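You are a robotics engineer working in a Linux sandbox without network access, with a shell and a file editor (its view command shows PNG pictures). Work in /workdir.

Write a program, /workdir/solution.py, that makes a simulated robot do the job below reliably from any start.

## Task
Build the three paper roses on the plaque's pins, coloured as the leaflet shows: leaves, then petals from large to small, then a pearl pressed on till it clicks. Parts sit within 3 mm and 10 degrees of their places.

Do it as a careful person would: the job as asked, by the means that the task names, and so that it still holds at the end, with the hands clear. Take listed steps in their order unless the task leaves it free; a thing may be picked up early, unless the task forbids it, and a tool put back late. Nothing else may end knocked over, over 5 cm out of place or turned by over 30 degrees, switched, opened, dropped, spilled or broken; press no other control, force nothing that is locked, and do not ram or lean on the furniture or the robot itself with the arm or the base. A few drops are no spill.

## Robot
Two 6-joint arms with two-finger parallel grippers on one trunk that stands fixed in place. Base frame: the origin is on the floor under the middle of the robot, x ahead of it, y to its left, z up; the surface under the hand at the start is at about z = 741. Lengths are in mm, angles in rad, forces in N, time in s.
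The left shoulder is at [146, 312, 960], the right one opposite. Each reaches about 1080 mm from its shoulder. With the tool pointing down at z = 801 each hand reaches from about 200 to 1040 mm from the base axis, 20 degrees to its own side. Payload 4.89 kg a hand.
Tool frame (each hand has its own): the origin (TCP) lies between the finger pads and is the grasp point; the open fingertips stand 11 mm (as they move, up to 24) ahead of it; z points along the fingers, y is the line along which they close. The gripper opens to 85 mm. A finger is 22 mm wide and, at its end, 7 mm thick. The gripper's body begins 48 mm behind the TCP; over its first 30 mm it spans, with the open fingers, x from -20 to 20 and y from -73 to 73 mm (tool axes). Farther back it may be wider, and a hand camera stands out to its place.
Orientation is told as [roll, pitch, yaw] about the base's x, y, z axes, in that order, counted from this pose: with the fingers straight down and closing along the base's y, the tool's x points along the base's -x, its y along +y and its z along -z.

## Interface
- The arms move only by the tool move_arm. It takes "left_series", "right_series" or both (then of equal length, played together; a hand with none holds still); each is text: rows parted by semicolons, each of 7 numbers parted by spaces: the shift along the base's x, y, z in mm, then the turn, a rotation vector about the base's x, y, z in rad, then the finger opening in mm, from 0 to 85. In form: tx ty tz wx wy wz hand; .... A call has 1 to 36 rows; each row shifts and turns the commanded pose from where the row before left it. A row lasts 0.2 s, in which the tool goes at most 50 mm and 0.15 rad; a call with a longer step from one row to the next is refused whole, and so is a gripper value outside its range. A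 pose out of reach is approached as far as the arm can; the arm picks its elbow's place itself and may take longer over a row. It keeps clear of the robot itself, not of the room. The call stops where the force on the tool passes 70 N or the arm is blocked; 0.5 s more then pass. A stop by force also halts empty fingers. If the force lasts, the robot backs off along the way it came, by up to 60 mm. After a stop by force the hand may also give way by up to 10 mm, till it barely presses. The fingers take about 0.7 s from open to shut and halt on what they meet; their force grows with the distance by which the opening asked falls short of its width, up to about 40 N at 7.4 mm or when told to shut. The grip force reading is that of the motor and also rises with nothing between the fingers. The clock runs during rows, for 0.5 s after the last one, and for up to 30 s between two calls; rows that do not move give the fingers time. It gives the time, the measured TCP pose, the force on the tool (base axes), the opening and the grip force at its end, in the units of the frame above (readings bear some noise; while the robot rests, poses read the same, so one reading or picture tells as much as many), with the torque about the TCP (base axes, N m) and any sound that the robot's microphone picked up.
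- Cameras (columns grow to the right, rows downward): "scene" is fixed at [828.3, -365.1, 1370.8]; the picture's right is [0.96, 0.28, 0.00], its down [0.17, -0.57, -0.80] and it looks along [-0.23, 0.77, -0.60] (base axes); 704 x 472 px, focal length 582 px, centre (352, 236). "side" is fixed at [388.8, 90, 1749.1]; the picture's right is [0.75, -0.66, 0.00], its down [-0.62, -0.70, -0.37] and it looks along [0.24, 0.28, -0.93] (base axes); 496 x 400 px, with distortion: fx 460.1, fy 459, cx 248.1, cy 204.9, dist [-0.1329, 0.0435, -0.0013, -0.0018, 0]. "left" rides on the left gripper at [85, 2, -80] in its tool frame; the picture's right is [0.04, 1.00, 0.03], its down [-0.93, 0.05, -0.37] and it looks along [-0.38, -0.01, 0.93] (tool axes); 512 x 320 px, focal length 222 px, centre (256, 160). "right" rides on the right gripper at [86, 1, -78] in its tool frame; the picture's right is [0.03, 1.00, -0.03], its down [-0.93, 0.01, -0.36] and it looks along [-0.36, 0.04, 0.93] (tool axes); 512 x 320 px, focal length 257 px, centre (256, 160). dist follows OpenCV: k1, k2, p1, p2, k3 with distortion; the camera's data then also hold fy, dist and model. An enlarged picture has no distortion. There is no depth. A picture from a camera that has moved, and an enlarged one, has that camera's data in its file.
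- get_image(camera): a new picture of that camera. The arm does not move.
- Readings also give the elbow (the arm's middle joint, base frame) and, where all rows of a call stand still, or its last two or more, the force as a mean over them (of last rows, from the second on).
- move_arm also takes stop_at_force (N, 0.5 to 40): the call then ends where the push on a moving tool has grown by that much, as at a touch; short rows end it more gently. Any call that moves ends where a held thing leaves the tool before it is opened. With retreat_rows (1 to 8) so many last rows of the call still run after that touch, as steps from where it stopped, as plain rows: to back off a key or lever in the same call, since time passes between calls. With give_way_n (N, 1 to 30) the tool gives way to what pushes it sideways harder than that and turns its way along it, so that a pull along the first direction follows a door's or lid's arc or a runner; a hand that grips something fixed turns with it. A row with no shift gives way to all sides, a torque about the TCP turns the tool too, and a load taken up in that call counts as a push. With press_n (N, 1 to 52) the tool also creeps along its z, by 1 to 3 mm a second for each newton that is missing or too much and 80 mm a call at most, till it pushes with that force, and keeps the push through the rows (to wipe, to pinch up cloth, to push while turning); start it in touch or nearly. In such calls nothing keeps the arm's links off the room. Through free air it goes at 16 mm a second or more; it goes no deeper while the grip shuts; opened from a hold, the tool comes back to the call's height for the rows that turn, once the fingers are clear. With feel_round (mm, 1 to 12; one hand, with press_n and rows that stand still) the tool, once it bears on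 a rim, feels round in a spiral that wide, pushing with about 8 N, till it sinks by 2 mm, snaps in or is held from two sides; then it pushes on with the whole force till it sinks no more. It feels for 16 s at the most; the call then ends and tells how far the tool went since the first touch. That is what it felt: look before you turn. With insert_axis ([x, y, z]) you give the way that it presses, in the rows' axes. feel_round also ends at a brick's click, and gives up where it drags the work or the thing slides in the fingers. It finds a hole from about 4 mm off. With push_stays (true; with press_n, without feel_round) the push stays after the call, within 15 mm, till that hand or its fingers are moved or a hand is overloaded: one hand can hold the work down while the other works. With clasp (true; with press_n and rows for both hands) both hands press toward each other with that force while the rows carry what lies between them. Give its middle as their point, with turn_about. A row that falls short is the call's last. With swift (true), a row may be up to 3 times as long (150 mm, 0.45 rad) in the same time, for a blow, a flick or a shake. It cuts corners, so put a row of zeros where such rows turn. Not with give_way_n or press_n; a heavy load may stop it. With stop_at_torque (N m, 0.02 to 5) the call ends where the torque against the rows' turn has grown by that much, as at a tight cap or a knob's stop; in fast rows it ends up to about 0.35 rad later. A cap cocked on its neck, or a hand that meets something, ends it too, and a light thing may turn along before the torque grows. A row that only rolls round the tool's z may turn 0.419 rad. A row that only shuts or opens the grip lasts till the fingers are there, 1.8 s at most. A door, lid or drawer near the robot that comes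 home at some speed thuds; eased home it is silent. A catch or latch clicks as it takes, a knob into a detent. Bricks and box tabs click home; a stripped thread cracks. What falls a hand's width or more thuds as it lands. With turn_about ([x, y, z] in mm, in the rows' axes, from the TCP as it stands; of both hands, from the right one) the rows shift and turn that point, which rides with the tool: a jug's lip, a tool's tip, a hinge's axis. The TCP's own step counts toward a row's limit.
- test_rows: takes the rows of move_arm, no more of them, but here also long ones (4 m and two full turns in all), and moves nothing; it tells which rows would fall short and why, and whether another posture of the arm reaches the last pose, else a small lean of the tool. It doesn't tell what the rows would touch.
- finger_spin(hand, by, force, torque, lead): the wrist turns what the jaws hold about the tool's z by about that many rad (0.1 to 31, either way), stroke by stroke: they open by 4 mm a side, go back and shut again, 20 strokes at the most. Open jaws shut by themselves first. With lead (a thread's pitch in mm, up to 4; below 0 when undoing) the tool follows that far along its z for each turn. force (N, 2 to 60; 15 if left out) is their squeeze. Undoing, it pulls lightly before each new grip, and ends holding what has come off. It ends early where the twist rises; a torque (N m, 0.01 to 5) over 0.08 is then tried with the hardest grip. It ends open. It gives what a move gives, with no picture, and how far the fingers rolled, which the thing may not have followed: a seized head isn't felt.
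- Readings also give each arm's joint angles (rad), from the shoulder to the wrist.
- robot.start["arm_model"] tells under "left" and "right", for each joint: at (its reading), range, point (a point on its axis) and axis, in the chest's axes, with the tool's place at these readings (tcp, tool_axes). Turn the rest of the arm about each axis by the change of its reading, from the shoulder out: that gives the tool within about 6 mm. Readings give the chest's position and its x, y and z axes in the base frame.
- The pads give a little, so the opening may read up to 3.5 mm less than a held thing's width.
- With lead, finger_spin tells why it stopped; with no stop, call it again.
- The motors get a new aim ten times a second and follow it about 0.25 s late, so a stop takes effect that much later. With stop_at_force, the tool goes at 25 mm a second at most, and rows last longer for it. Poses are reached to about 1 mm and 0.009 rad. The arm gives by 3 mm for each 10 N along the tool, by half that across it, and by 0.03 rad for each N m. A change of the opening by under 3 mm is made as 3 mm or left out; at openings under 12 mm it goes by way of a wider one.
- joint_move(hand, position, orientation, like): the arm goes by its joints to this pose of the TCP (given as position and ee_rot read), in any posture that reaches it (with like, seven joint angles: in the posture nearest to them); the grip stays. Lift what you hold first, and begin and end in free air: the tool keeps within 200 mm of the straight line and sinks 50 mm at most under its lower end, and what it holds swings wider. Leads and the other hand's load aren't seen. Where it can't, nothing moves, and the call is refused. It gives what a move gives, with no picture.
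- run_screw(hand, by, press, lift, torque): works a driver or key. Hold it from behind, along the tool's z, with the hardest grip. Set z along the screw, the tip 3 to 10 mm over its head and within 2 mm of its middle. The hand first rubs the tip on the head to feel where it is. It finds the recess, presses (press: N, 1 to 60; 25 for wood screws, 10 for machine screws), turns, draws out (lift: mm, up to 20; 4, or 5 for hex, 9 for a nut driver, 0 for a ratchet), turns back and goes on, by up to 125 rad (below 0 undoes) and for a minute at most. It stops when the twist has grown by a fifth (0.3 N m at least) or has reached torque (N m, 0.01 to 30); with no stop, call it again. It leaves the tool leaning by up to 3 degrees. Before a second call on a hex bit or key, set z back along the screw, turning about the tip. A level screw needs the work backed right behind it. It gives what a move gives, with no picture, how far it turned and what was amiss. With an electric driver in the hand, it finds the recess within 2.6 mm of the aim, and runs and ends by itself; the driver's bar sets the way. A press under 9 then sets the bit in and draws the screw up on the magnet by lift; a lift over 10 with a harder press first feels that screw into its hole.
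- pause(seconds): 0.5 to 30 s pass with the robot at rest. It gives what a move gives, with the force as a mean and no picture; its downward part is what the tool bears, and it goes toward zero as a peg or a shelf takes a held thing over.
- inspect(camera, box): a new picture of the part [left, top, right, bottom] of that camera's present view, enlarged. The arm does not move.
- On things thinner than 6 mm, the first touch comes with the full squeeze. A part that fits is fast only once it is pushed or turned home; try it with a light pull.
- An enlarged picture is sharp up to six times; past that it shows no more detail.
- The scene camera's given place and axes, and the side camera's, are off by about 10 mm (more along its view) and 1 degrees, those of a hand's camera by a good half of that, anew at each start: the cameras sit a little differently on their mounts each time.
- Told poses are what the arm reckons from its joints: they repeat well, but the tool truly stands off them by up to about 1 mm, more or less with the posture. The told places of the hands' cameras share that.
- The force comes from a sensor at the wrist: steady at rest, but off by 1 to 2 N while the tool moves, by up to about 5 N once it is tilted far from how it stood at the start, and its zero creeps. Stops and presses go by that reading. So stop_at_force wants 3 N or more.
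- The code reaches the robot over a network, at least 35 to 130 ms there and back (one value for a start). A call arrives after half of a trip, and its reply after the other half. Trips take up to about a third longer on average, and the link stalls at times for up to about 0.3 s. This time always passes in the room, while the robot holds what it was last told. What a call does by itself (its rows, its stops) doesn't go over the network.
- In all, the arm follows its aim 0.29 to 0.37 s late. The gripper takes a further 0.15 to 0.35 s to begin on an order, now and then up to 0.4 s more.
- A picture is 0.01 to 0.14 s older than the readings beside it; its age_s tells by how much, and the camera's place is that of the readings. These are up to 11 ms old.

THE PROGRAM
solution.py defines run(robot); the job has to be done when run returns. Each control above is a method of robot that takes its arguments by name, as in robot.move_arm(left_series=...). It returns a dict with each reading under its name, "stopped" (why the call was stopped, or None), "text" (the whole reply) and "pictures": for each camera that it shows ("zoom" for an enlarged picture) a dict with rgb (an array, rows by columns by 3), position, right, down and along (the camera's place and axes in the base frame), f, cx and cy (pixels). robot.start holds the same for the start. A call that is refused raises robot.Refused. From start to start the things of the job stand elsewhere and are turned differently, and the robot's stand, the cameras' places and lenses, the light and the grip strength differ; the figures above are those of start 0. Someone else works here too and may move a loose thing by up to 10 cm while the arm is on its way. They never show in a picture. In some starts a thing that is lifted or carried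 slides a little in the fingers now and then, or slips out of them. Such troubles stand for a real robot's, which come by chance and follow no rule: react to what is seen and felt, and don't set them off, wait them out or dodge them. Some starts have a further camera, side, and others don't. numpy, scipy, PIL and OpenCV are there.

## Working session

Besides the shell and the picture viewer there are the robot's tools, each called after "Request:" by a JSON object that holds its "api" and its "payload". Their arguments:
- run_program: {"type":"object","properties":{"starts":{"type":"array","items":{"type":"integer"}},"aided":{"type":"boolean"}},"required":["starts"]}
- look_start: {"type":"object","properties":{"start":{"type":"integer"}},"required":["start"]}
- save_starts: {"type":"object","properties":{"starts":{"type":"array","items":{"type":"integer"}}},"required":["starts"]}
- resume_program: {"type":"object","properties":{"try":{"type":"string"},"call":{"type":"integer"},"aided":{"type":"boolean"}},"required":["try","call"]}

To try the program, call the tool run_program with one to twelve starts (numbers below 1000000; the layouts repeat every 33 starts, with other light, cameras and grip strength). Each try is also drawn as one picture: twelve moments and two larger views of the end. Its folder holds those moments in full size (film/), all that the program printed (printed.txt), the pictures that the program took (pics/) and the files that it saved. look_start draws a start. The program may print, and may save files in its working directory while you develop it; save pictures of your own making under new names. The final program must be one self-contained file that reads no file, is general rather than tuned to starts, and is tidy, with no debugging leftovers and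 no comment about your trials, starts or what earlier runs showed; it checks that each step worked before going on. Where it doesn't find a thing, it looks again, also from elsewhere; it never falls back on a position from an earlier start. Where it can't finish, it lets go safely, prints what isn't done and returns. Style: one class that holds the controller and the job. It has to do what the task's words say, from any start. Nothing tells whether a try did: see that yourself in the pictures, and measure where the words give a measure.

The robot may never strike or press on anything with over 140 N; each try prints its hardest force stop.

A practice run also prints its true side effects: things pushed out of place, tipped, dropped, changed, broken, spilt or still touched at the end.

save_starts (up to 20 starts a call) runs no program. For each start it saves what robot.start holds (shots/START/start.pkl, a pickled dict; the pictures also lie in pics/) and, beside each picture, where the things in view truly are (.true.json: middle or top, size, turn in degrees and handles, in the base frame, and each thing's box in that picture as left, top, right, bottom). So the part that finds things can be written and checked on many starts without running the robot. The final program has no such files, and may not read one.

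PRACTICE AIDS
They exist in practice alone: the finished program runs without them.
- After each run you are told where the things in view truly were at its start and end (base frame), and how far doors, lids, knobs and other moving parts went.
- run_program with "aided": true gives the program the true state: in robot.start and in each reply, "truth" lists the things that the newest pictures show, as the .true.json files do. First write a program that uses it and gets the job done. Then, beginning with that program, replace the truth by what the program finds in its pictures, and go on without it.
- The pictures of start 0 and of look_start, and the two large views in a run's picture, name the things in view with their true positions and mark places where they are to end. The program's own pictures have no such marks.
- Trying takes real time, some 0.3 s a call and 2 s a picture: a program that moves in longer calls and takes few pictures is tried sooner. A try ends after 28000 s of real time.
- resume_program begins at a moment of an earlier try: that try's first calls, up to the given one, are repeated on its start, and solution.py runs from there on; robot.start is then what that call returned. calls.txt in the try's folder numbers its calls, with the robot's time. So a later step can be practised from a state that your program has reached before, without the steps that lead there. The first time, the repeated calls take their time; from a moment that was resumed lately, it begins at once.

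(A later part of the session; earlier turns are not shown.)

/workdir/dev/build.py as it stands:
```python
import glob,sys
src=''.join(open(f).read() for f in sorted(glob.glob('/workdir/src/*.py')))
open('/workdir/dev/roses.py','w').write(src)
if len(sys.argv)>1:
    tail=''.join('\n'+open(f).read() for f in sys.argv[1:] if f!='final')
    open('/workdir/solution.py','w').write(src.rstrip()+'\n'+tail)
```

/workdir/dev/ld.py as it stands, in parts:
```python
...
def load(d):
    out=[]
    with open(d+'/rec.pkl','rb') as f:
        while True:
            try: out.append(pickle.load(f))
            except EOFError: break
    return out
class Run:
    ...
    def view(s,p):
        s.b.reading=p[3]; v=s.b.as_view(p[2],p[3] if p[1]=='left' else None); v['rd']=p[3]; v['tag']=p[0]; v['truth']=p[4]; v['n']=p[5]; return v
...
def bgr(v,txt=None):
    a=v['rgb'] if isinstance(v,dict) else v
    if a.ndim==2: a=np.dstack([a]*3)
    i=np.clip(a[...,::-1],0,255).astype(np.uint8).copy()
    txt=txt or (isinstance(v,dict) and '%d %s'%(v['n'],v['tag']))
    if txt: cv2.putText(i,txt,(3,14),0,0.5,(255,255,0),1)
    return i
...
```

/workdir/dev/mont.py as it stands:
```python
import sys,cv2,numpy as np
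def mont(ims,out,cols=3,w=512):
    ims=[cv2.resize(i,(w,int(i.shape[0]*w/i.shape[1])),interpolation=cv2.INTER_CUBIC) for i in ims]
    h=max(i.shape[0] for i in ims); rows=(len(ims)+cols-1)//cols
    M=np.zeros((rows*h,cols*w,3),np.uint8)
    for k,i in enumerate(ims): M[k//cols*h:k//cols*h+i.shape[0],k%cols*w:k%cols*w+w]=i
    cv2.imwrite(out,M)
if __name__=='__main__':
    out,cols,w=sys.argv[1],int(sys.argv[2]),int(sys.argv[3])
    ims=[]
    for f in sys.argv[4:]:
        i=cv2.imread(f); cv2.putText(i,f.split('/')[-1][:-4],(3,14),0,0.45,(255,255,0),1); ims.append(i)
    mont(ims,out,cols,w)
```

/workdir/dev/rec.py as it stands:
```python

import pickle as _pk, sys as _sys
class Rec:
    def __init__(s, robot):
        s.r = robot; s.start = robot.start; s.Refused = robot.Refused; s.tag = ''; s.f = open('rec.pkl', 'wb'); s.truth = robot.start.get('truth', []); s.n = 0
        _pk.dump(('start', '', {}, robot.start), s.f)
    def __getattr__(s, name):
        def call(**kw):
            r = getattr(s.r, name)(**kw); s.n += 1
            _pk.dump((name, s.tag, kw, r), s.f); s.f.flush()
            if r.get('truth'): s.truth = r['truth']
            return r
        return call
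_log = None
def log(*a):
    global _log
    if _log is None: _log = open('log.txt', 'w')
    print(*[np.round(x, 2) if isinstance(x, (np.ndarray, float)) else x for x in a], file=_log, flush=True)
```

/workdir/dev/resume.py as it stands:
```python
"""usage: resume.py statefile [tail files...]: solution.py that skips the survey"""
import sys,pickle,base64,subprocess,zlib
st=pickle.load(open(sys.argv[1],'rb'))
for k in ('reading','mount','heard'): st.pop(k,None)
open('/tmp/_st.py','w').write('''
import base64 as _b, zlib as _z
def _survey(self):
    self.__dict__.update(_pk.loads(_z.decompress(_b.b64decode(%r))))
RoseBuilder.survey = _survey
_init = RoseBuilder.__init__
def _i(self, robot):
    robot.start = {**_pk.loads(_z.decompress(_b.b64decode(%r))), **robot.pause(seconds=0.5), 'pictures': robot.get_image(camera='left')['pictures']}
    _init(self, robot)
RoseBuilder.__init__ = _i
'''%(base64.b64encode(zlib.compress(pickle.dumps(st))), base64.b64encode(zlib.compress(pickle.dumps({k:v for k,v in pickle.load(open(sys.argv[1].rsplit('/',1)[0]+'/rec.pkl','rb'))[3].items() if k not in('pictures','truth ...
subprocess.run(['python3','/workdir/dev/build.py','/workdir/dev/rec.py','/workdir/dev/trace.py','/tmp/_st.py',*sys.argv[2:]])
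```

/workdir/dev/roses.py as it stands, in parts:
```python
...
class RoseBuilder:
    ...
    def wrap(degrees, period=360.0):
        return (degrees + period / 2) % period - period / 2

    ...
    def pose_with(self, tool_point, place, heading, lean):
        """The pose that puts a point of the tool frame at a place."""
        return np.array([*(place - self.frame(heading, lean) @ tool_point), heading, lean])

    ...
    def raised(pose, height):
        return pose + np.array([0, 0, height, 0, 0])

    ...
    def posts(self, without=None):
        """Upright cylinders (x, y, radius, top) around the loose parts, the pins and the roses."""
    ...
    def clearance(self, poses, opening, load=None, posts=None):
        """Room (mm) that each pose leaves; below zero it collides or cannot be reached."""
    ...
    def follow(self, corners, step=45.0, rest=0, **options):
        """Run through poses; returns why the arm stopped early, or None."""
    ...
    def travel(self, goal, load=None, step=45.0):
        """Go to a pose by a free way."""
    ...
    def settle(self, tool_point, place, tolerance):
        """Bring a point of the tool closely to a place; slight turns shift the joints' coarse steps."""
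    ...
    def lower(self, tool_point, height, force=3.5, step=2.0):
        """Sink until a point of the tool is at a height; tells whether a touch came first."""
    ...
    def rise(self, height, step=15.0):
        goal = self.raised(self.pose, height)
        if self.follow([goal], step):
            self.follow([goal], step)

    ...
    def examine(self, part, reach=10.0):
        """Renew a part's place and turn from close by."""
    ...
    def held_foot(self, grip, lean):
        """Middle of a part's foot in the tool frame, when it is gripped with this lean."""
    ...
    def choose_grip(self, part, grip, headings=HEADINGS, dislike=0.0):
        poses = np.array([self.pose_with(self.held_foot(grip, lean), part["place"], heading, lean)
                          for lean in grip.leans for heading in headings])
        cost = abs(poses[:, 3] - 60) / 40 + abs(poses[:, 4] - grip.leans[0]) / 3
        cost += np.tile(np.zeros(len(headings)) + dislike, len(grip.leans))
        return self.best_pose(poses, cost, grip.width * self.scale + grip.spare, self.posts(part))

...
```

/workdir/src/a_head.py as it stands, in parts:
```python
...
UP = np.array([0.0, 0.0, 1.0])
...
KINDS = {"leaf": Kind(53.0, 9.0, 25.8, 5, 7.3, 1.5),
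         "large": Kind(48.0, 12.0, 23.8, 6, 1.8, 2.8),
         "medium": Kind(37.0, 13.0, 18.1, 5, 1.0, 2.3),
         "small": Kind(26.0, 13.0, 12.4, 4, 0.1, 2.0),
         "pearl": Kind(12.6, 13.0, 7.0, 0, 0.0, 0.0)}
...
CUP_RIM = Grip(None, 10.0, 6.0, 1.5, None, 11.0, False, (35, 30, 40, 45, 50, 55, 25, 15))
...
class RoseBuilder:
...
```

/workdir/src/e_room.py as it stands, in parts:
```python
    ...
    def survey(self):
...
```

View /tmp/m.png

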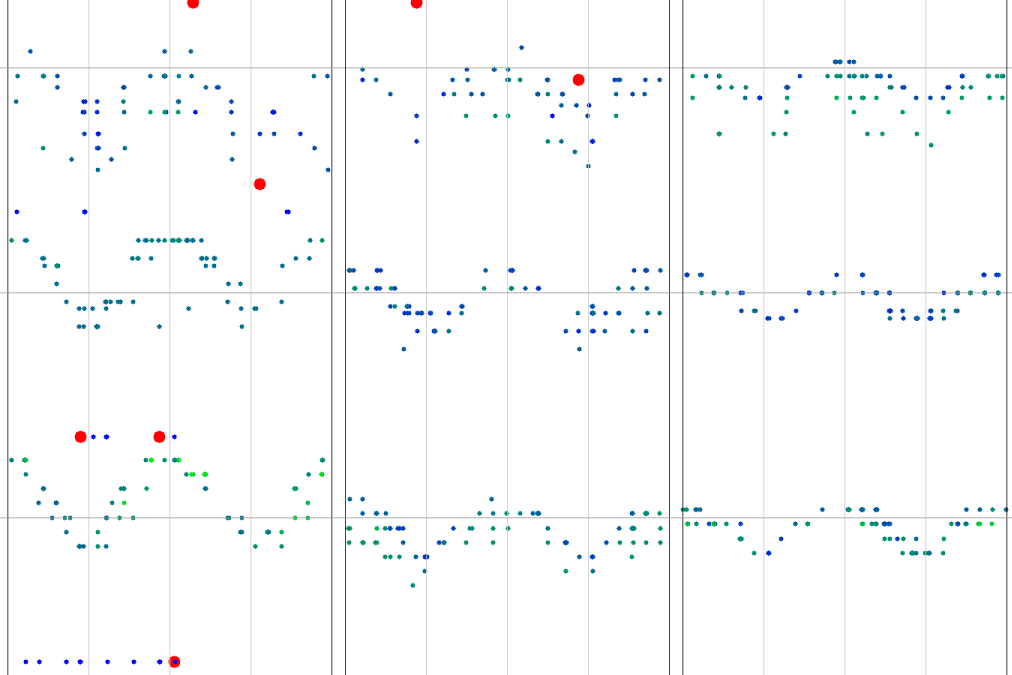

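```bash
cd /workdir && cat > /tmp/t5.py <<'E'
import sys; sys.path.insert(0,'/workdir/dev')
from ld import *
for si,s in enumerate((3,4,5)):
    rec=load(f'/workdir/runs/023_start{s}'); D=[]; t0=0;Z=[]
    for i,(n,t,kw,r) in enumerate(rec):
        if n=='move_arm':
            if i>80 and (r['left_gripper_force']>2 or r['stopped']): D.append(r['time']-t0); Z.append(r['left_wrist_force'][2])
            if 'crack' in r['text']: print('  crack',i,round(r['time']-t0,1),end='')
            t0=r['time']
    print('\n',s,np.histogram(D,np.arange(1.05,3.2,0.2))[0],np.percentile(Z,[5,50,95]))
rec=load('/workdir/runs/022_start3'); print(rec[260][3]['time'],rec[261][3]['text'])
E
python3 /tmp/t5.py
cat > dev/x_cup.py <<'E'
def run(robot):
    b = RoseBuilder(Rec(robot)); b.survey(); b.table -= 0.6
    for part in [p for p in b.parts if p['kind'] in ('large', 'medium') and p['score'] > 0.2]:
      for lean, clear in VARIANTS:
        grip = CUP_RIM._replace(width=KINDS[part['kind']].width, leans=(lean,), clear=clear); w = grip.width * b.scale; out = []; bad = []
        for rep in range(3):
            try:
                pose = b.choose_grip(part, grip); foot = b.held_foot(grip, pose[4]); b.opening = w + 10
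                b.travel(b.raised(pose, 32)); b.examine(part, 25); b.examine(part)
            except Trouble: break
            b.settle(foot, part['place'] + 20 * UP, 0.8); b.lower(foot, part['place'][2], step=4)
            off = b.pose - b.pose_with(foot, part['place'], *b.pose[3:])
            hs = [h for h in pose[3] + np.arange(-18, 19, 1) if b.clearance(b.pose_with(foot, part['place'], h, pose[4]), w + 10, posts=b.posts(part))[0] > 0] or [pose[3]]
            for k in range(10):
                b.follow([off + b.pose_with(foot, part['place'], b.random.choice(hs), pose[4])], rest=1); t = b.reading['time']
                b.opening = w - 4.5; b.heard = ''; stop = b.follow([b.pose], rest=2)
                out.append('%.1f/%.0f/%.1f' % (b.reading['left_opening'] - w, b.reading['left_gripper_force'], b.reading['time'] - t))
                b.opening = w + 10; b.follow([b.pose], rest=2)
                if 'crack' in b.heard or stop: bad.append((b.robot.n - 1, out[-1], 'crack' in b.heard, bool(stop))); break
            b.rise(40)
        log('CUP', part['kind'], lean, clear, len(out), bad, '#', *out)
E
echo "VARIANTS=((5,1.5),(20,1.5),(35,1.5))" > /tmp/_v.py; python3 dev/resume.py runs/023_start3/state.pkl /tmp/_v.py dev/x_cup.py
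```

```text
  crack 131 2.1  crack 169 2.6  crack 285 2.4  crack 327 2.3  crack 456 1.6  crack 569 2.2  crack 816 2.2  crack 944 1.6
 3 [10  8 85 54 10 31 30  6  1  0] [-2.33 -1.5   1.43]
  crack 339 1.5  crack 738 2.2
 4 [ 10  25 179  74   9  35  13   4   0   0] [-1.4  1.1  2.2]
  crack 339 1.6  crack 870 1.7  crack 999 2.0
 5 [ 9 45 98 72 26 59 28  3  0  0] [1.4  2.2  3.91]
369.5 time: 372.1
left_position: [609.4, 34.6, 760.0]
left_ee_rot: [0.002, 0.613, 2.978]
left_wrist_force: [-1.9, -2.6, 0.5]
left_mean force: [-1.92, -2.54, -0.62]
left_moment: [0.24, -0.5, 0.32]
left_opening: 35.6
left_gripper_force: 12.8
left_joint angles: [0.475, 0.775, 0.0, 1.97, 3.335, 1.745, -2.885]
left_elbow: [321.0, 278.0, 1264.0]
right_position: [349.6, -449.9, 1099.5]
right_ee_rot: [0.0, 0.0, 0.002]
right_wrist_force: [0.5, 0.5, 0.0]
right_mean force: [0.52, 0.56, 0.01]
right_moment: [-0.04, 0.08, -0.01]
right_opening: 85.1
right_gripper_force: 0.1
right_joint angles: [-0.581, -0.579, 0.0, 2.084, 1.504, 1.571, -0.581]
right_elbow: [-131.0, -285.9, 1316.1]
left joints allow a turn about the tool's z of: [0.175, -5.934]
chest position: [0.1, -0.1, 960.1]
chest axes: [[1.0, 0.0, 0.0], [0.0, 1.0, 0.0], [0.0, 0.0, 1.0]]
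heard: crack
```

Request:
{"api": "resume_program", "payload": {"try": "023_start3", "call": 79, "aided": true}}

```text
start 3: the program ran to its end; ended at 2585 s after 1688 calls; force stops 0; side effects: petals pink broken; petals yellow broken; picture: runs/024_start3/film.png
truly, at the start (base frame, mm): leaf ring middle [405.0, 283.0, 739.0], turned -43.0 degrees; leaf ring middle [584.0, 549.0, 739.0], turned -93.0 degrees; leaf ring middle [359.0, 439.0, 739.0], turned -136.0 degrees; large petal cup middle [787.0, 300.0, 740.0], turned 92.0 degrees; large petal cup middle [443.0, 398.0, 740.0], turned -44.0 degrees; large petal cup middle [708.0, 299.0, 740.0], turned -144.0 degrees; medium petal cup middle [671.0, 534.0, 740.0], turned -166.0 degrees; medium petal cup middle [718.0, 468.0, 740.0], turned 140.0 degrees; medium petal cup middle [617.0, 34.0, 740.0], turned -100.0 degrees; small petal cup middle [511.0, 463.0, 741.0], turned -26.0 degrees; small petal cup middle [725.0, 186.0, 741.0], turned -10.0 degrees; small petal cup middle [397.0, 169.0, 741.0], turned 37.0 degrees; pearl stud middle [532.0, 66.0, 740.0], turned 158.0 degrees; pearl stud middle [791.0, 168.0, 740.0], turned 147.0 degrees; pearl stud middle [709.0, 62.0, 740.0], turned 18.0 degrees; short shop wall middle [610.0, -55.0, 776.0], turned -93.0 degrees
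truly, at the end (base frame, mm): leaf ring middle [405.0, 283.0, 739.0], turned -43.0 degrees; leaf ring middle [584.0, 549.0, 739.0], turned -93.0 degrees; leaf ring middle [359.0, 439.0, 739.0], turned -136.0 degrees; large petal cup middle [790.0, 297.0, 740.0], turned 92.0 degrees; large petal cup middle [445.0, 404.0, 740.0], turned -46.0 degrees; large petal cup middle [715.0, 299.0, 740.0], turned -138.0 degrees; medium petal cup middle [672.0, 537.0, 740.0], turned -170.0 degrees; medium petal cup middle [722.0, 470.0, 740.0], turned 131.0 degrees; medium petal cup middle [618.0, 32.0, 740.0], turned -101.0 degrees; small petal cup middle [511.0, 463.0, 741.0], turned -26.0 degrees; small petal cup middle [725.0, 186.0, 741.0], turned -10.0 degrees; small petal cup middle [397.0, 169.0, 741.0], turned 37.0 degrees; pearl stud middle [532.0, 66.0, 740.0], turned 158.0 degrees; pearl stud middle [791.0, 168.0, 740.0], turned 147.0 degrees; pearl stud middle [709.0, 62.0, 740.0], turned 18.0 degrees; rose leaflet middle [948.0, 269.0, 857.0], turned -89.0 degrees
```

```bash
cd /workdir && grep -hE "^CUP" runs/024_start*/log.txt | cut -c1-200
```

```text
CUP medium 5 1.5 30 [] # -1.3/14/2.4 -1.0/17/1.5 -1.0/17/2.2 -2.3/10/2.2 -2.3/10/1.7 -1.0/17/1.7 -1.0/18/1.8 -2.3/11/1.8 -1.0/15/2.1 -1.3/14/1.5 -1.0/16/1.7 -1.0/18/1.8 -2.0/10/2.4 -2.0/9/1.5 -2.3/9/1
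CUP medium 20 1.5 30 [] # -1.0/17/2.2 -1.0/16/1.6 -2.0/10/1.6 -1.0/15/2.4 -2.0/14/1.7 -2.3/9/1.8 -1.0/16/1.8 -1.3/17/1.8 -2.3/7/1.5 -1.3/16/1.7 -1.0/17/1.5 -2.0/14/1.5 -2.0/13/1.7 -1.3/14/1.7 -2.3/6/1
CUP medium 35 1.5 30 [] # -1.3/15/1.5 -1.3/14/2.1 -2.0/12/1.5 -1.3/16/1.7 -1.3/16/1.8 -1.0/14/2.2 -1.3/16/1.7 -2.7/6/1.8 -2.0/13/1.7 -2.7/7/1.5 -2.0/13/1.8 -1.3/12/1.5 -2.7/6/1.5 -1.3/13/1.7 -1.3/12/1
CUP large 5 1.5 30 [] # -0.9/22/1.7 -1.2/17/1.7 -0.9/21/1.7 -2.2/12/1.8 -2.2/10/1.6 -1.8/11/2.0 -1.2/16/2.2 -0.5/20/1.7 -0.5/20/1.7 -0.9/18/2.4 -1.2/16/1.7 -2.5/6/1.5 -0.9/18/1.8 -2.2/10/1.8 -1.2/18/1
CUP large 20 1.5 30 [] # -2.2/13/1.7 -2.2/10/1.9 -2.8/9/1.5 -2.5/9/1.7 -2.2/10/1.6 -2.8/10/1.8 -1.2/17/1.5 -1.8/14/1.5 -1.8/9/1.7 -2.2/8/1.5 -1.8/12/1.8 -0.5/21/2.2 -2.2/8/1.5 -1.2/18/1.6 -1.8/13/1.5 
CUP large 35 1.5 24 [(632, '5.1/0/2.7', True, True)] # -2.2/13/1.7 -2.5/9/1.7 -2.5/9/2.1 -2.2/12/1.7 -1.8/16/1.5 -1.8/12/2.2 -2.5/6/1.5 -1.8/13/1.7 -1.2/16/1.5 -2.5/10/1.6 -0.9/18/2.4 -2.2/9/1.7 -0.9/
CUP large 5 1.5 30 [] # -1.2/15/1.8 -0.9/17/2.2 -0.9/17/1.8 -2.2/10/1.7 -2.2/13/1.5 -0.9/18/1.5 -0.5/22/2.2 -0.5/19/2.4 -2.2/13/1.7 -0.9/15/2.4 -1.2/17/1.5 -1.8/10/2.2 -1.2/17/2.2 -1.2/15/2.2 -2.2/11/
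CUP large 20 1.5 30 [] # -0.9/15/2.3 -0.5/18/2.4 -0.9/19/1.8 -0.9/15/2.4 -2.5/9/1.7 -0.5/18/1.6 -2.2/10/2.2 -1.8/13/1.7 -1.8/12/1.6 -0.9/18/2.2 -0.9/20/1.7 -1.2/14/2.4 -0.9/16/1.5 -2.5/9/1.7 -0.9/19/1
CUP large 35 1.5 30 [] # -1.2/14/2.4 -2.5/10/1.5 -0.9/21/1.8 -0.5/19/2.4 -2.5/10/2.4 -2.5/9/1.7 -0.9/19/1.5 -2.2/9/1.8 -0.9/20/1.9 -0.9/20/1.7 -0.9/19/1.8 -1.8/13/2.2 -2.5/7/1.5 -2.2/10/2.1 -0.5/19/2.
CUP medium 5 1.5 10 [] # -0.7/19/2.2 -1.0/17/2.2 -1.0/15/1.5 -1.0/18/1.5 -1.0/14/1.5 -1.0/18/2.0 -1.0/14/2.2 -1.0/16/1.7 -1.0/15/2.2 -1.0/18/1.5
CUP medium 20 1.5 30 [] # -2.0/12/2.2 -2.0/12/2.2 -1.3/12/1.5 -0.7/17/2.1 -1.0/14/2.4 -2.0/14/1.8 -2.0/13/1.5 -1.3/14/1.7 -0.7/17/2.2 -1.3/17/1.8 -1.0/20/1.4 -2.0/14/1.7 -1.3/14/1.7 -1.3/12/1.5 -0.7/1
CUP medium 35 1.5 30 [] # -2.0/11/1.5 -1.0/13/2.2 -2.3/11/1.8 -2.3/13/1.8 -1.0/15/2.4 -2.0/15/1.8 -2.7/8/1.6 -2.7/10/1.7 -2.3/11/1.7 -1.0/17/1.7 -1.0/17/1.5 -1.0/19/1.5 -2.7/10/1.7 -1.0/14/2.4 -2.3/10
CUP medium 5 1.5 0 [] #
CUP medium 20 1.5 30 [] # -0.3/21/2.4 -1.3/16/2.2 -1.3/17/1.7 -1.0/17/1.5 -0.7/18/2.4 -1.0/18/1.8 -1.0/18/1.5 -0.7/21/1.7 -1.0/19/1.5 -0.3/18/2.4 -2.0/12/1.6 -1.0/17/1.5 -2.0/14/1.7 -0.7/16/1.5 -0.3/2
CUP medium 35 1.5 30 [] # -0.7/19/1.7 -0.3/23/2.3 -0.7/17/2.2 -1.3/15/1.4 -1.0/18/2.2 -1.0/19/1.5 -2.0/14/1.7 -1.3/13/1.6 -1.3/14/1.5 -0.7/20/1.5 -0.7/21/2.2 -0.3/20/2.1 -0.3/20/2.4 -0.7/21/1.7 -0.7/1
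CUP large 5 1.5 22 [(1508, '-2.8/6/2.6', False, True)] # -0.9/16/2.2 -1.2/18/1.8 -1.2/18/1.6 -1.2/15/2.2 -1.2/18/1.5 -1.2/16/1.6 -1.8/12/1.5 -1.2/16/1.7 -1.2/13/1.5 -2.2/10/2.3 -1.2/16/1.9 -1.8/8/1.5 
CUP large 20 1.5 17 [(1529, '0.5/0/2.3', True, True), (1542, '3.8/1/2.0', False, True)] # -2.2/11/1.9 -1.8/10/2.5 -1.8/12/1.5 -1.2/14/2.4 0.5/0/2.3 -3.8/0/1.5 3.8/1/2.0 -4.5/0/1.5 -4.5/0/1.7 -4.5/0/1.
CUP large 35 1.5 30 [] # -4.2/0/1.5 -4.2/0/1.5 -4.2/0/1.5 -4.2/0/1.5 -4.2/0/1.6 -4.2/0/1.5 -4.2/0/1.5 -4.2/0/1.5 -4.2/0/1.5 -4.2/0/1.4 -4.2/0/1.4 -4.2/0/1.5 -4.2/0/1.5 -4.2/0/1.7 -4.2/0/1.7 -4.2/0/1.6
```

```bash
cd /workdir && awk '$1>1440' runs/024_start3/log.txt | grep -E " examine \{|!!|lower" | cut -c1-170; grep "^CUP" runs/024_start3/log.txt | tail -3 | cut -c1-520;  python3 - <<'E'
import sys; sys.path.insert(0,'/workdir/dev')
from ld import *
R=Run('/workdir/runs/024_start3')
P=R.pics[-13::4][:3]+[R.pics[-1]]
mont([bgr(R.view(p)) for p in P],'/tmp/m.png',2,450)
for p in P: print([t for t in p[4] if 'large' in t['name']])
E
```

```text
1464 examine {large pink [787.5 299.5 734.9] 30.00} 25 -> None TRUE large [-0.5 0.5 -0.9] yaw 93.0 tilt 0
1465 examine {large pink [787.5 299.6 734.9] 30.00} -> None TRUE large [-0.5 0.4 -0.9] yaw 93.0 tilt 0
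1467 lower 734.88 -> False err -0.10
1500 examine {large pink [788.1 298.9 734.9] 30.00} 25 -> None TRUE large [-0.1 0.1 -0.9] yaw 92.0 tilt 0
1501 examine {large pink [788.1 299.0 734.9] 30.00} -> None TRUE large [-0.1 0.0 -0.9] yaw 92.0 tilt 0
1503 lower 734.88 -> False err -0.09
1508    !! stopped in row 2 (left hand): the held thing left the tool; the commanded pose is now the measured o [] [0.2, -0.7, -0.5] 46.9
1512 examine {large pink [787.9 298.8 734.9] 30.00} 25 -> None TRUE large [0.1 0.2 -0.9] yaw 92.0 tilt 0
1513 examine {large pink [787.9 298.9 734.9] 30.00} -> None TRUE large [0.1 0.1 -0.9] yaw 92.0 tilt 0
1515 lower 734.88 -> False err -0.02
1529    !! stopped in row 2 (left hand): the held thing left the tool; the commanded pose is now the measured o ['heard: crack'] [-0.5, -1.8, -1.4] 50.2
1533 examine {large pink [789.2 298.4 734.9] 30.00} 25 -> None TRUE large [-0.2 0.6 -0.9] yaw 92.0 tilt 0
1534 examine {large pink [789.1 298.5 734.9] 30.00} -> None TRUE large [-0.1 0.5 -0.9] yaw 92.0 tilt 0
1537 lower 734.88 -> False err -0.33
1542    !! stopped in row 2 (left hand): the held thing left the tool; the commanded pose is now the measured o [] [-0.1, -0.7, -1.3] 53.5
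1546 examine {large pink [790.1 297.6 734.9] 30.00} 25 -> None TRUE large [-1.1 0.4 -0.9] yaw 93.0 tilt 0
1547 examine {large pink [790.0 297.6 734.9] 30.00} -> None TRUE large [-1.0 0.4 -0.9] yaw 93.0 tilt 0
1549 lower 734.88 -> False err 0.06
1582 examine {large pink [789.8 297.2 734.9] 30.00} 25 -> None TRUE large [0.2 0.8 -0.9] yaw 92.0 tilt 0
1583 examine {large pink [789.9 297.3 734.9] 30.00} -> None TRUE large [0.1 0.7 -0.9] yaw 92.0 tilt 0
1585 lower 734.88 -> False err -0.36
1618 examine {large pink [789.8 297.6 734.9] 30.00} 25 -> None TRUE large [0.2 0.4 -0.9] yaw 92.0 tilt 0
1619 examine {large pink [789.9 297.6 734.9] 30.00} -> None TRUE large [0.1 0.4 -0.9] yaw 92.0 tilt 0
1621 lower 734.88 -> False err -0.09
1654 examine {large pink [790.6 296.6 734.9] 30.00} 25 -> None TRUE large [-0.6 0.4 -0.9] yaw 92.0 tilt 0
1655 examine {large pink [790.6 296.8 734.9] 30.00} -> None TRUE large [-0.6 0.2 -0.9] yaw 92.0 tilt 0
1657 lower 734.88 -> False err -0.40
CUP large 5 1.5 22 [(1508, '-2.8/6/2.6', False, True)] # -0.9/16/2.2 -1.2/18/1.8 -1.2/18/1.6 -1.2/15/2.2 -1.2/18/1.5 -1.2/16/1.6 -1.8/12/1.5 -1.2/16/1.7 -1.2/13/1.5 -2.2/10/2.3 -1.2/16/1.9 -1.8/8/1.5 -1.2/14/1.5 -1.2/14/2.1 -2.5/9/2.2 -2.2/12/1.8 -0.9/15/2.4 -2.2/10/1.5 -1.8/10/2.4 -1.2/16/1.7 -1.2/14/2.2 -2.8/6/2.6
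CUP large 20 1.5 17 [(1529, '0.5/0/2.3', True, True), (1542, '3.8/1/2.0', False, True)] # -2.2/11/1.9 -1.8/10/2.5 -1.8/12/1.5 -1.2/14/2.4 0.5/0/2.3 -3.8/0/1.5 3.8/1/2.0 -4.5/0/1.5 -4.5/0/1.7 -4.5/0/1.7 -4.5/0/1.7 -4.5/0/1.5 -4.5/0/1.7 -4.5/0/1.5 -4.5/0/1.5 -4.2/1/1.6 -4.2/0/1.5
CUP large 35 1.5 30 [] # -4.2/0/1.5 -4.2/0/1.5 -4.2/0/1.5 -4.2/0/1.5 -4.2/0/1.6 -4.2/0/1.5 -4.2/0/1.5 -4.2/0/1.5 -4.2/0/1.5 -4.2/0/1.4 -4.2/0/1.4 -4.2/0/1.5 -4.2/0/1.5 -4.2/0/1.7 -4.2/0/1.7 -4.2/0/1.6 -4.2/0/1.6 -4.2/0/1.5 -4.2/0/1.9 -4.2/0/1.9 -4.2/0/1.5 -4.2/0/1.5 -4.2/0/1.7 -4.2/0/1.6 -4.2/0/1.5 -4.2/0/1.7 -4.2/0/1.6 -4.2/0/1.6 -4.2/0/1.5 -4.2/0/1.5Traceback (most recent call last):
  File "<stdin>", line 3, in <module>
  File "/workdir/dev/ld.py", line 16, in __init__
    s.d=d; s.rec=load(d); r=F(); r.start=s.rec[0][3]; s.b=RoseBuilder(r); s.pics=[]; rd=r.start; s.T={}
                                                          ~~~~~~~~~~~^^^
  File "/workdir/dev/roses.py", line 85, in __init__
    self.mount = self.in_tool_frame(self.as_view(robot.start["pictures"]["left"]), robot.start)
                                                 ~~~~~~~~~~~~~~~~~~~~~~~^^^^^^^^
KeyError: 'left'
```

View /tmp/m.png

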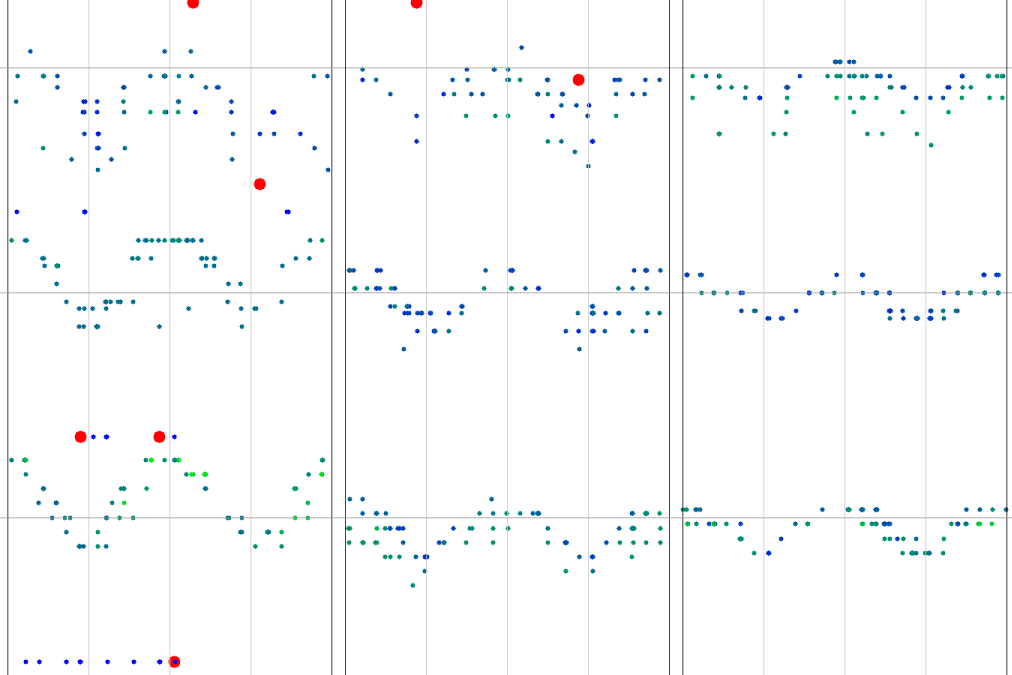

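```bash
cd /workdir && python3 - <<'E'
s=open('/workdir/dev/ld.py').read()
s=s.replace("r.start=s.rec[0][3]; s.b","r.start=s.rec[0][3] if 'left' in s.rec[0][3].get('pictures',{}) and 'arm_model' in s.rec[0][3] else {**pickle.load(open('/workdir/shots/0/start.pkl','rb')),**s.rec[1][3],'pictures':s.rec[2][3]['pictures']}; s.b")
open('/workdir/dev/ld.py','w').write(s)
import sys; sys.path.insert(0,'/workdir/dev')
from ld import *
R=Run('/workdir/runs/024_start3')
P=[p for p in R.pics if p[5] in(1513,1534,1547,1655)]
mont([bgr(R.view(p)) for p in P],'/tmp/m.png',2,450)
for p in P: print([t for t in p[4] if 'large' in t['name']])
E
```

```text
[{'name': 'large petal cup', 'centre': [788.0, 299.0, 740.0], 'size': [52.0, 49.0, 12.0], 'yaw': 92.0, 'tilt': 0, 'foot_top_z': [734.0, 746.0]}, {'name': 'large petal cup', 'centre': [445.0, 404.0, 740.0], 'size': [52.0, 49.0, 12.0], 'yaw': -46.0, 'tilt': 0, 'foot_top_z': [734.0, 747.0]}, {'name': 'large petal cup', 'centre': [715.0, 299.0, 740.0], 'size': [52.0, 49.0, 12.0], 'yaw': -138.0, 'tilt': 0, 'foot_top_z': [734.0, 746.0]}]
[{'name': 'large petal cup', 'centre': [789.0, 299.0, 740.0], 'size': [52.0, 49.0, 12.0], 'yaw': 92.0, 'tilt': 0, 'foot_top_z': [734.0, 747.0]}, {'name': 'large petal cup', 'centre': [445.0, 404.0, 740.0], 'size': [52.0, 49.0, 12.0], 'yaw': -46.0, 'tilt': 0, 'foot_top_z': [734.0, 747.0]}, {'name': 'large petal cup', 'centre': [715.0, 299.0, 740.0], 'size': [52.0, 49.0, 12.0], 'yaw': -138.0, 'tilt': 0, 'foot_top_z': [734.0, 746.0]}]
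[{'name': 'large petal cup', 'centre': [789.0, 298.0, 740.0], 'size': [52.0, 49.0, 12.0], 'yaw': 93.0, 'tilt': 0, 'foot_top_z': [734.0, 747.0]}, {'name': 'large petal cup', 'centre': [445.0, 404.0, 740.0], 'size': [52.0, 49.0, 12.0], 'yaw': -46.0, 'tilt': 0, 'foot_top_z': [734.0, 747.0]}, {'name': 'large petal cup', 'centre': [715.0, 299.0, 740.0], 'size': [52.0, 49.0, 12.0], 'yaw': -138.0, 'tilt': 0, 'foot_top_z': [734.0, 746.0]}]
[{'name': 'large petal cup', 'centre': [790.0, 297.0, 740.0], 'size': [52.0, 49.0, 12.0], 'yaw': 92.0, 'tilt': 0, 'foot_top_z': [734.0, 747.0]}, {'name': 'large petal cup', 'centre': [445.0, 404.0, 740.0], 'size': [52.0, 49.0, 12.0], 'yaw': -46.0, 'tilt': 0, 'foot_top_z': [734.0, 747.0]}, {'name': 'large petal cup', 'centre': [715.0, 299.0, 740.0], 'size': [52.0, 49.0, 12.0], 'yaw': -138.0, 'tilt': 0, 'foot_top_z': [734.0, 746.0]}]
```

View /tmp/m.png

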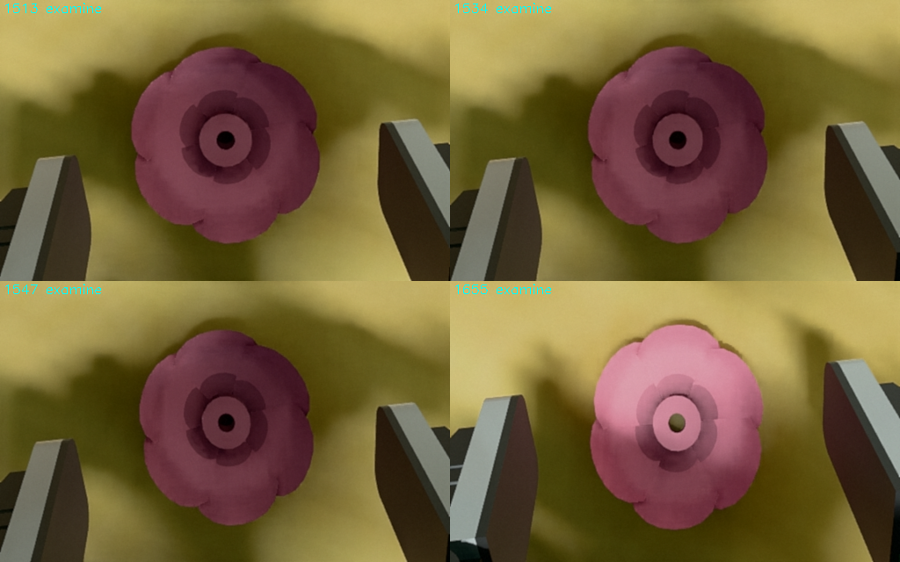

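```bash
cd /workdir && cat > dev/x_cup.py <<'E'
def run(robot):
    b = RoseBuilder(Rec(robot)); b.survey(); b.table -= 0.6
    for part in [p for p in b.parts if p['kind'] in ('large', 'medium') and p['score'] > 0.2]:
      part['place'][2] = b.table; broken = False
      for rel, sq, reps in VARIANTS:
        if broken: break
        grip = CUP_RIM._replace(width=KINDS[part['kind']].width, leans=(35,)); w = grip.width * b.scale; out = []; bad = []; turned = []
        for rep in range(reps):
            try:
                pose = b.choose_grip(part, grip); foot = b.held_foot(grip, pose[4]); b.opening = w + 10
                b.travel(b.raised(pose, 26)); b.examine(part, 12)
            except Trouble: break
            t = min(b.robot.truth, key=lambda t: np.linalg.norm(t['centre'] - part['place'])); turned.append(t['yaw'])
            h = pose[3] + b.wrap(t['yaw'] + rel * b.random.choice([-1, 1]) + 90 - pose[3], 36)
            b.follow([b.pose_with(foot, part['place'] + 20 * UP, h, pose[4])], rest=1)
            b.settle(foot, part['place'] + 20 * UP, 0.8); b.lower(foot, part['place'][2], step=4)
            for k in range(8):
                b.opening = w - sq; b.heard = ''; stop = b.follow([b.pose], rest=2)
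                out.append('%.1f/%.0f' % (b.reading['left_opening'] - w, b.reading['left_gripper_force']))
                b.opening = w + 10; b.follow([b.pose], rest=2)
                if 'crack' in b.heard or stop: bad.append((b.robot.n - 1, out[-1], 'crack' in b.heard, bool(stop))); broken = 'crack' in b.heard; break
            b.rise(30)
            if broken: break
        log('CUP', part['kind'], rel, sq, len(out), bad, turned, '#', *out)
E
echo "VARIANTS=((0,3,2),(6,3,2),(12,3.5,4),(12,5,2),(18,2,2),(18,4,3))" > /tmp/_v.py; python3 dev/resume.py runs/023_start3/state.pkl /tmp/_v.py dev/x_cup.py
```

```text
(no output)
```

Request:
{"api": "resume_program", "payload": {"try": "023_start3", "call": 79, "aided": true}}

```text
start 3: the program ran to its end; ended at 2987 s after 1921 calls; force stops 0; side effects: petals yellow broken; picture: runs/025_start3/film.png
truly, at the start (base frame, mm): leaf ring middle [405.0, 283.0, 739.0], turned -43.0 degrees; leaf ring middle [584.0, 549.0, 739.0], turned -93.0 degrees; leaf ring middle [359.0, 439.0, 739.0], turned -136.0 degrees; large petal cup middle [787.0, 300.0, 740.0], turned 92.0 degrees; large petal cup middle [443.0, 398.0, 740.0], turned -44.0 degrees; large petal cup middle [708.0, 299.0, 740.0], turned -144.0 degrees; medium petal cup middle [671.0, 534.0, 740.0], turned -166.0 degrees; medium petal cup middle [718.0, 468.0, 740.0], turned 140.0 degrees; medium petal cup middle [617.0, 34.0, 740.0], turned -100.0 degrees; small petal cup middle [511.0, 463.0, 741.0], turned -26.0 degrees; small petal cup middle [725.0, 186.0, 741.0], turned -10.0 degrees; small petal cup middle [397.0, 169.0, 741.0], turned 37.0 degrees; pearl stud middle [532.0, 66.0, 740.0], turned 158.0 degrees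; pearl stud middle [791.0, 168.0, 740.0], turned 147.0 degrees; pearl stud middle [709.0, 62.0, 740.0], turned 18.0 degrees; short shop wall middle [610.0, -55.0, 776.0], turned -93.0 degrees
truly, at the end (base frame, mm): leaf ring middle [405.0, 283.0, 739.0], turned -43.0 degrees; leaf ring middle [584.0, 549.0, 739.0], turned -93.0 degrees; leaf ring middle [359.0, 439.0, 739.0], turned -136.0 degrees; large petal cup middle [800.0, 303.0, 740.0], turned 81.0 degrees; large petal cup middle [717.0, 300.0, 740.0], turned -156.0 degrees; medium petal cup middle [670.0, 538.0, 740.0], turned -171.0 degrees; medium petal cup middle [727.0, 469.0, 740.0], turned 136.0 degrees; medium petal cup middle [611.0, 32.0, 740.0], turned -98.0 degrees; small petal cup middle [511.0, 463.0, 741.0], turned -26.0 degrees; small petal cup middle [725.0, 186.0, 741.0], turned -10.0 degrees; small petal cup middle [397.0, 169.0, 741.0], turned 37.0 degrees; pearl stud middle [532.0, 66.0, 740.0], turned 158.0 degrees; pearl stud middle [791.0, 168.0, 740.0], turned 147.0 degrees; pearl stud middle [709.0, 62.0, 740.0], turned 18.0 degrees; rose leaflet middle [948.0, 269.0, 857.0], turned -89.0 degrees; door plaque middle [564.0, 312.0, 756.0], turned -89.0 degrees
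```

```bash
cd /workdir; grep -hE "^CUP" runs/025_start*/log.txt | sed 's/\.0,/,/g' | cut -c5-150
```

```text
medium 0 3 16 [] [-100, -100.0] # 0.6/16 -0.0/17 0.6/15 -0.0/16 0.6/16 -0.0/17 0.6/15 -0.0/17 -0.0/18 -0.0/14 -0.0/12 -0.0/14 -0.0/13 -0.0/12 -0.0
medium 6 3 16 [] [-100, -100.0] # -0.3/14 -0.0/12 -0.0/12 -0.3/13 -0.3/12 -0.0/12 -0.0/13 -0.0/12 -0.3/12 -0.3/12 -0.3/12 -0.3/12 -0.3/12 -0.3/12 
medium 12 3.5 32 [] [-100, -101, -100, -101.0] # -0.7/13 -0.7/13 -0.7/14 -0.7/13 -0.7/14 -0.7/12 -0.7/13 -1.0/14 -0.7/13 -0.7/12 -0.7/12 -0.7/12 -
medium 12 5 16 [] [-100, -99.0] # -1.3/18 -1.3/18 -1.3/19 -1.3/14 -1.3/16 -1.3/15 -2.0/18 -1.3/14 -1.3/18 -1.3/17 -1.3/17 -1.3/18 -1.3/17 -1.3/17 
medium 18 2 16 [] [-100, -100.0] # -2.0/0 -2.0/0 -2.0/0 -2.0/0 -2.0/0 -2.0/0 -2.0/0 -2.0/0 -2.0/0 -1.3/0 -1.3/0 -1.3/0 -1.3/0 -1.3/0 -1.3/0 -1.3/0
medium 18 4 24 [] [-99, -99, -99.0] # -2.3/10 -2.0/6 -2.3/10 -2.0/6 -2.3/10 -2.3/6 -2.3/10 -2.3/6 -2.3/10 -2.3/6 -2.3/10 -2.3/6 -2.3/10 -2.3/10 -2
large 0 3 16 [] [-44, -44.0] # 0.5/16 0.5/18 0.5/19 0.8/15 0.5/17 0.5/14 0.5/16 0.5/16 0.5/16 0.5/16 0.5/16 0.5/16 0.5/16 0.5/16 0.5/16 0.5/16
large 6 3 16 [] [-45, -44.0] # -0.2/12 -0.2/12 -0.2/13 -0.2/12 -0.2/12 -0.2/12 -0.2/12 -0.2/12 -0.2/12 -0.2/12 -0.2/13 -0.2/12 -0.2/12 -0.2/13 -0.
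large 12 3.5 32 [] [-44, -42, -44, -47.0] # -0.9/13 -0.9/13 -0.9/13 -0.9/13 -0.9/12 -0.9/13 -0.9/13 -0.9/10 -0.9/10 -0.9/12 -0.9/13 -0.9/13 -0.9/1
large 12 5 16 [] [-43, -39.0] # -0.9/21 -0.9/20 -1.8/16 -1.8/18 -1.8/18 -1.8/17 -1.8/14 -1.8/15 -1.2/18 -1.2/21 -1.2/20 -1.8/18 -1.8/17 -1.8/14 -1
large 18 2 16 [] [-42, -42.0] # -1.2/2 -1.2/0 -1.2/0 -1.2/0 -1.2/0 -1.2/0 -1.2/0 -1.2/0 -1.2/0 -1.2/0 -1.2/0 -1.2/0 -1.2/0 -1.2/0 -1.2/0 -1.2/0
large 18 4 24 [] [-42, -42, -42.0] # -2.2/8 -2.2/10 -2.2/10 -2.2/9 -2.2/10 -2.2/10 -2.2/9 -2.2/10 -2.2/10 -2.2/10 -2.2/9 -2.2/9 -2.2/10 -2.2/9 -2.
large 0 3 16 [] [-144, -144.0] # 0.5/18 0.8/15 0.5/18 0.8/15 0.5/18 0.5/17 0.5/18 0.5/18 0.5/18 0.5/16 0.5/17 0.5/17 0.5/17 0.8/15 0.8/14 0.8/15
large 6 3 16 [] [-144, -144.0] # 0.5/17 0.5/17 0.5/15 0.5/16 0.5/16 0.5/16 0.5/14 0.5/14 0.5/17 0.5/16 0.5/16 0.5/16 0.5/16 0.5/16 0.5/16 0.5/14
large 12 3.5 32 [] [-144, -146, -147, -149.0] # -0.5/12 -0.5/12 -0.5/13 -0.5/12 -0.5/12 -0.5/12 -0.5/13 -0.9/12 -0.5/12 -0.5/12 -0.5/12 -0.5/12 -0
large 12 5 16 [] [-150, -152.0] # -0.9/23 -0.9/21 -0.9/21 -0.9/20 -1.2/20 -1.2/21 -1.2/21 -1.2/18 -0.9/20 -0.9/21 -0.9/19 -0.9/21 -0.9/21 -1.2/20 
large 18 2 16 [] [-155, -156.0] # -0.9/1 -1.2/3 -0.9/1 -1.2/3 -0.9/1 -1.2/3 -0.9/1 -1.2/3 -1.2/2 -1.2/3 -1.2/1 -1.2/4 -0.9/2 -1.2/3 -1.2/1 -1.2/3
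large 18 4 24 [] [-156, -156, -156.0] # -1.8/10 -2.2/12 -1.8/11 -2.2/12 -1.8/11 -1.8/9 -1.8/11 -2.2/12 -1.8/11 -1.8/10 -1.8/10 -1.8/11 -1.8/10 -1.
medium 0 3 16 [] [140, 140.0] # -0.0/16 0.6/15 0.6/15 0.6/15 -0.0/17 -0.0/14 -0.0/12 -0.0/12 -0.0/13 -0.0/12 -0.0/12 -0.0/12 -0.0/12 -0.0/12 -0.0/
medium 6 3 16 [] [140, 139.0] # -0.3/12 -0.3/12 -0.3/12 -0.3/12 -0.3/13 -0.3/13 -0.3/12 -0.3/13 -0.3/12 -0.3/12 -0.3/13 -0.3/12 -0.3/12 -0.3/12 -0
medium 12 3.5 32 [] [138, 138, 136, 137.0] # -0.7/14 -0.7/13 -0.7/12 -0.7/12 -0.7/12 -0.7/13 -0.7/12 -0.7/12 -0.7/9 -0.7/9 -0.7/9 -0.7/9 -1.0/9 -1
medium 12 5 16 [] [137, 135.0] # -1.3/14 -1.3/17 -1.3/15 -2.0/18 -1.3/16 -1.3/15 -2.0/18 -1.3/15 -1.3/19 -2.0/17 -2.0/18 -1.3/14 -2.0/15 -2.0/15 -
medium 18 2 16 [] [136, 136.0] # -2.0/1 -2.0/0 -2.0/0 -2.0/0 -2.0/0 -2.0/0 -2.0/0 -2.0/0 -2.0/0 -2.0/0 -2.0/0 -2.0/0 -2.0/0 -2.0/0 -2.0/0 -2.0/0
medium 18 4 1 [(1266, '-1.0/0', True, True)] [136.0] # -1.0/0
medium 0 3 16 [] [-166, -166.0] # -0.0/16 0.6/15 -0.0/17 -0.0/17 0.6/16 -0.0/17 -0.0/17 -0.0/16 0.6/16 0.6/14 0.6/14 0.6/15 0.6/14 0.6/14 0.6/16 -
medium 6 3 16 [] [-166, -165.0] # -0.0/16 -0.0/13 -0.0/15 -0.0/13 -0.0/16 -0.0/12 -0.0/14 -0.0/13 -0.0/15 -0.0/13 -0.0/14 -0.0/12 -0.0/15 -0.0/12 
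medium 12 3.5 32 [] [-166, -166, -167, -166.0] # -0.3/14 -0.3/12 -0.3/14 -0.3/13 -0.7/16 -0.3/12 -0.3/12 -0.3/12 -0.3/12 -0.7/13 -0.7/13 -0.7/12 -
medium 12 5 16 [] [-168, -169.0] # -1.0/18 -1.0/21 -1.0/18 -1.0/21 -1.0/21 -1.0/20 -1.0/20 -1.0/21 -1.0/22 -1.0/22 -1.0/21 -1.0/21 -1.0/21 -1.0/21
medium 18 2 16 [] [-170, -170.0] # -1.0/1 -1.0/3 -1.0/1 -1.0/3 -1.0/2 -1.0/3 -1.0/1 -1.0/3 -1.0/1 -1.0/4 -1.0/1 -1.0/3 -1.0/1 -1.0/4 -1.0/2 -1.0/3
medium 18 4 24 [] [-170, -170, -170.0] # -1.3/11 -1.3/12 -1.3/12 -1.3/12 -1.3/12 -1.3/12 -1.3/12 -1.3/12 -1.3/9 -1.3/9 -1.3/9 -1.3/12 -1.3/11 -1.3
large 0 3 16 [] [92, 92.0] # 0.5/18 0.5/17 0.8/15 0.5/17 0.8/15 0.5/17 0.5/17 0.5/16 0.5/15 0.5/17 0.5/16 0.5/14 0.5/15 0.5/14 0.5/14 0.5/14
large 6 3 16 [] [92, 91.0] # -0.2/16 0.5/13 -0.2/12 -0.2/12 -0.2/12 -0.2/12 -0.2/13 -0.2/12 -0.2/12 0.5/13 0.5/12 0.5/13 0.5/13 -0.2/12 0.5/12 0.5
large 12 3.5 32 [] [91, 93, 90, 88.0] # -0.9/10 -0.9/12 -0.9/12 -0.9/12 -0.9/12 -0.9/10 -0.9/12 -0.9/10 -0.5/12 -0.5/13 -0.9/12 -0.9/12 -0.9/12 -0
large 12 5 16 [] [90, 85.0] # -1.2/18 -1.2/17 -1.8/20 -1.8/19 -1.8/20 -1.8/18 -1.8/19 -2.2/15 -1.2/20 -1.2/18 -1.2/18 -1.8/20 -1.8/18 -1.8/18 -1.8
large 18 2 16 [] [81, 81.0] # -1.8/2 -1.2/0 -1.2/1 -1.2/0 -1.2/1 -1.2/0 -1.2/0 -1.2/0 -1.2/0 -1.2/0 -1.2/0 -1.2/0 -1.2/0 -1.2/0 -1.2/0 -1.2/0
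large 18 4 24 [] [81, 81, 81.0] # -2.2/9 -2.2/10 -2.2/10 -2.2/11 -2.2/11 -2.2/11 -2.2/10 -2.2/9 -2.2/10 -2.2/9 -2.2/9 -2.2/9 -2.2/9 -2.2/9 -2.2/9 
```

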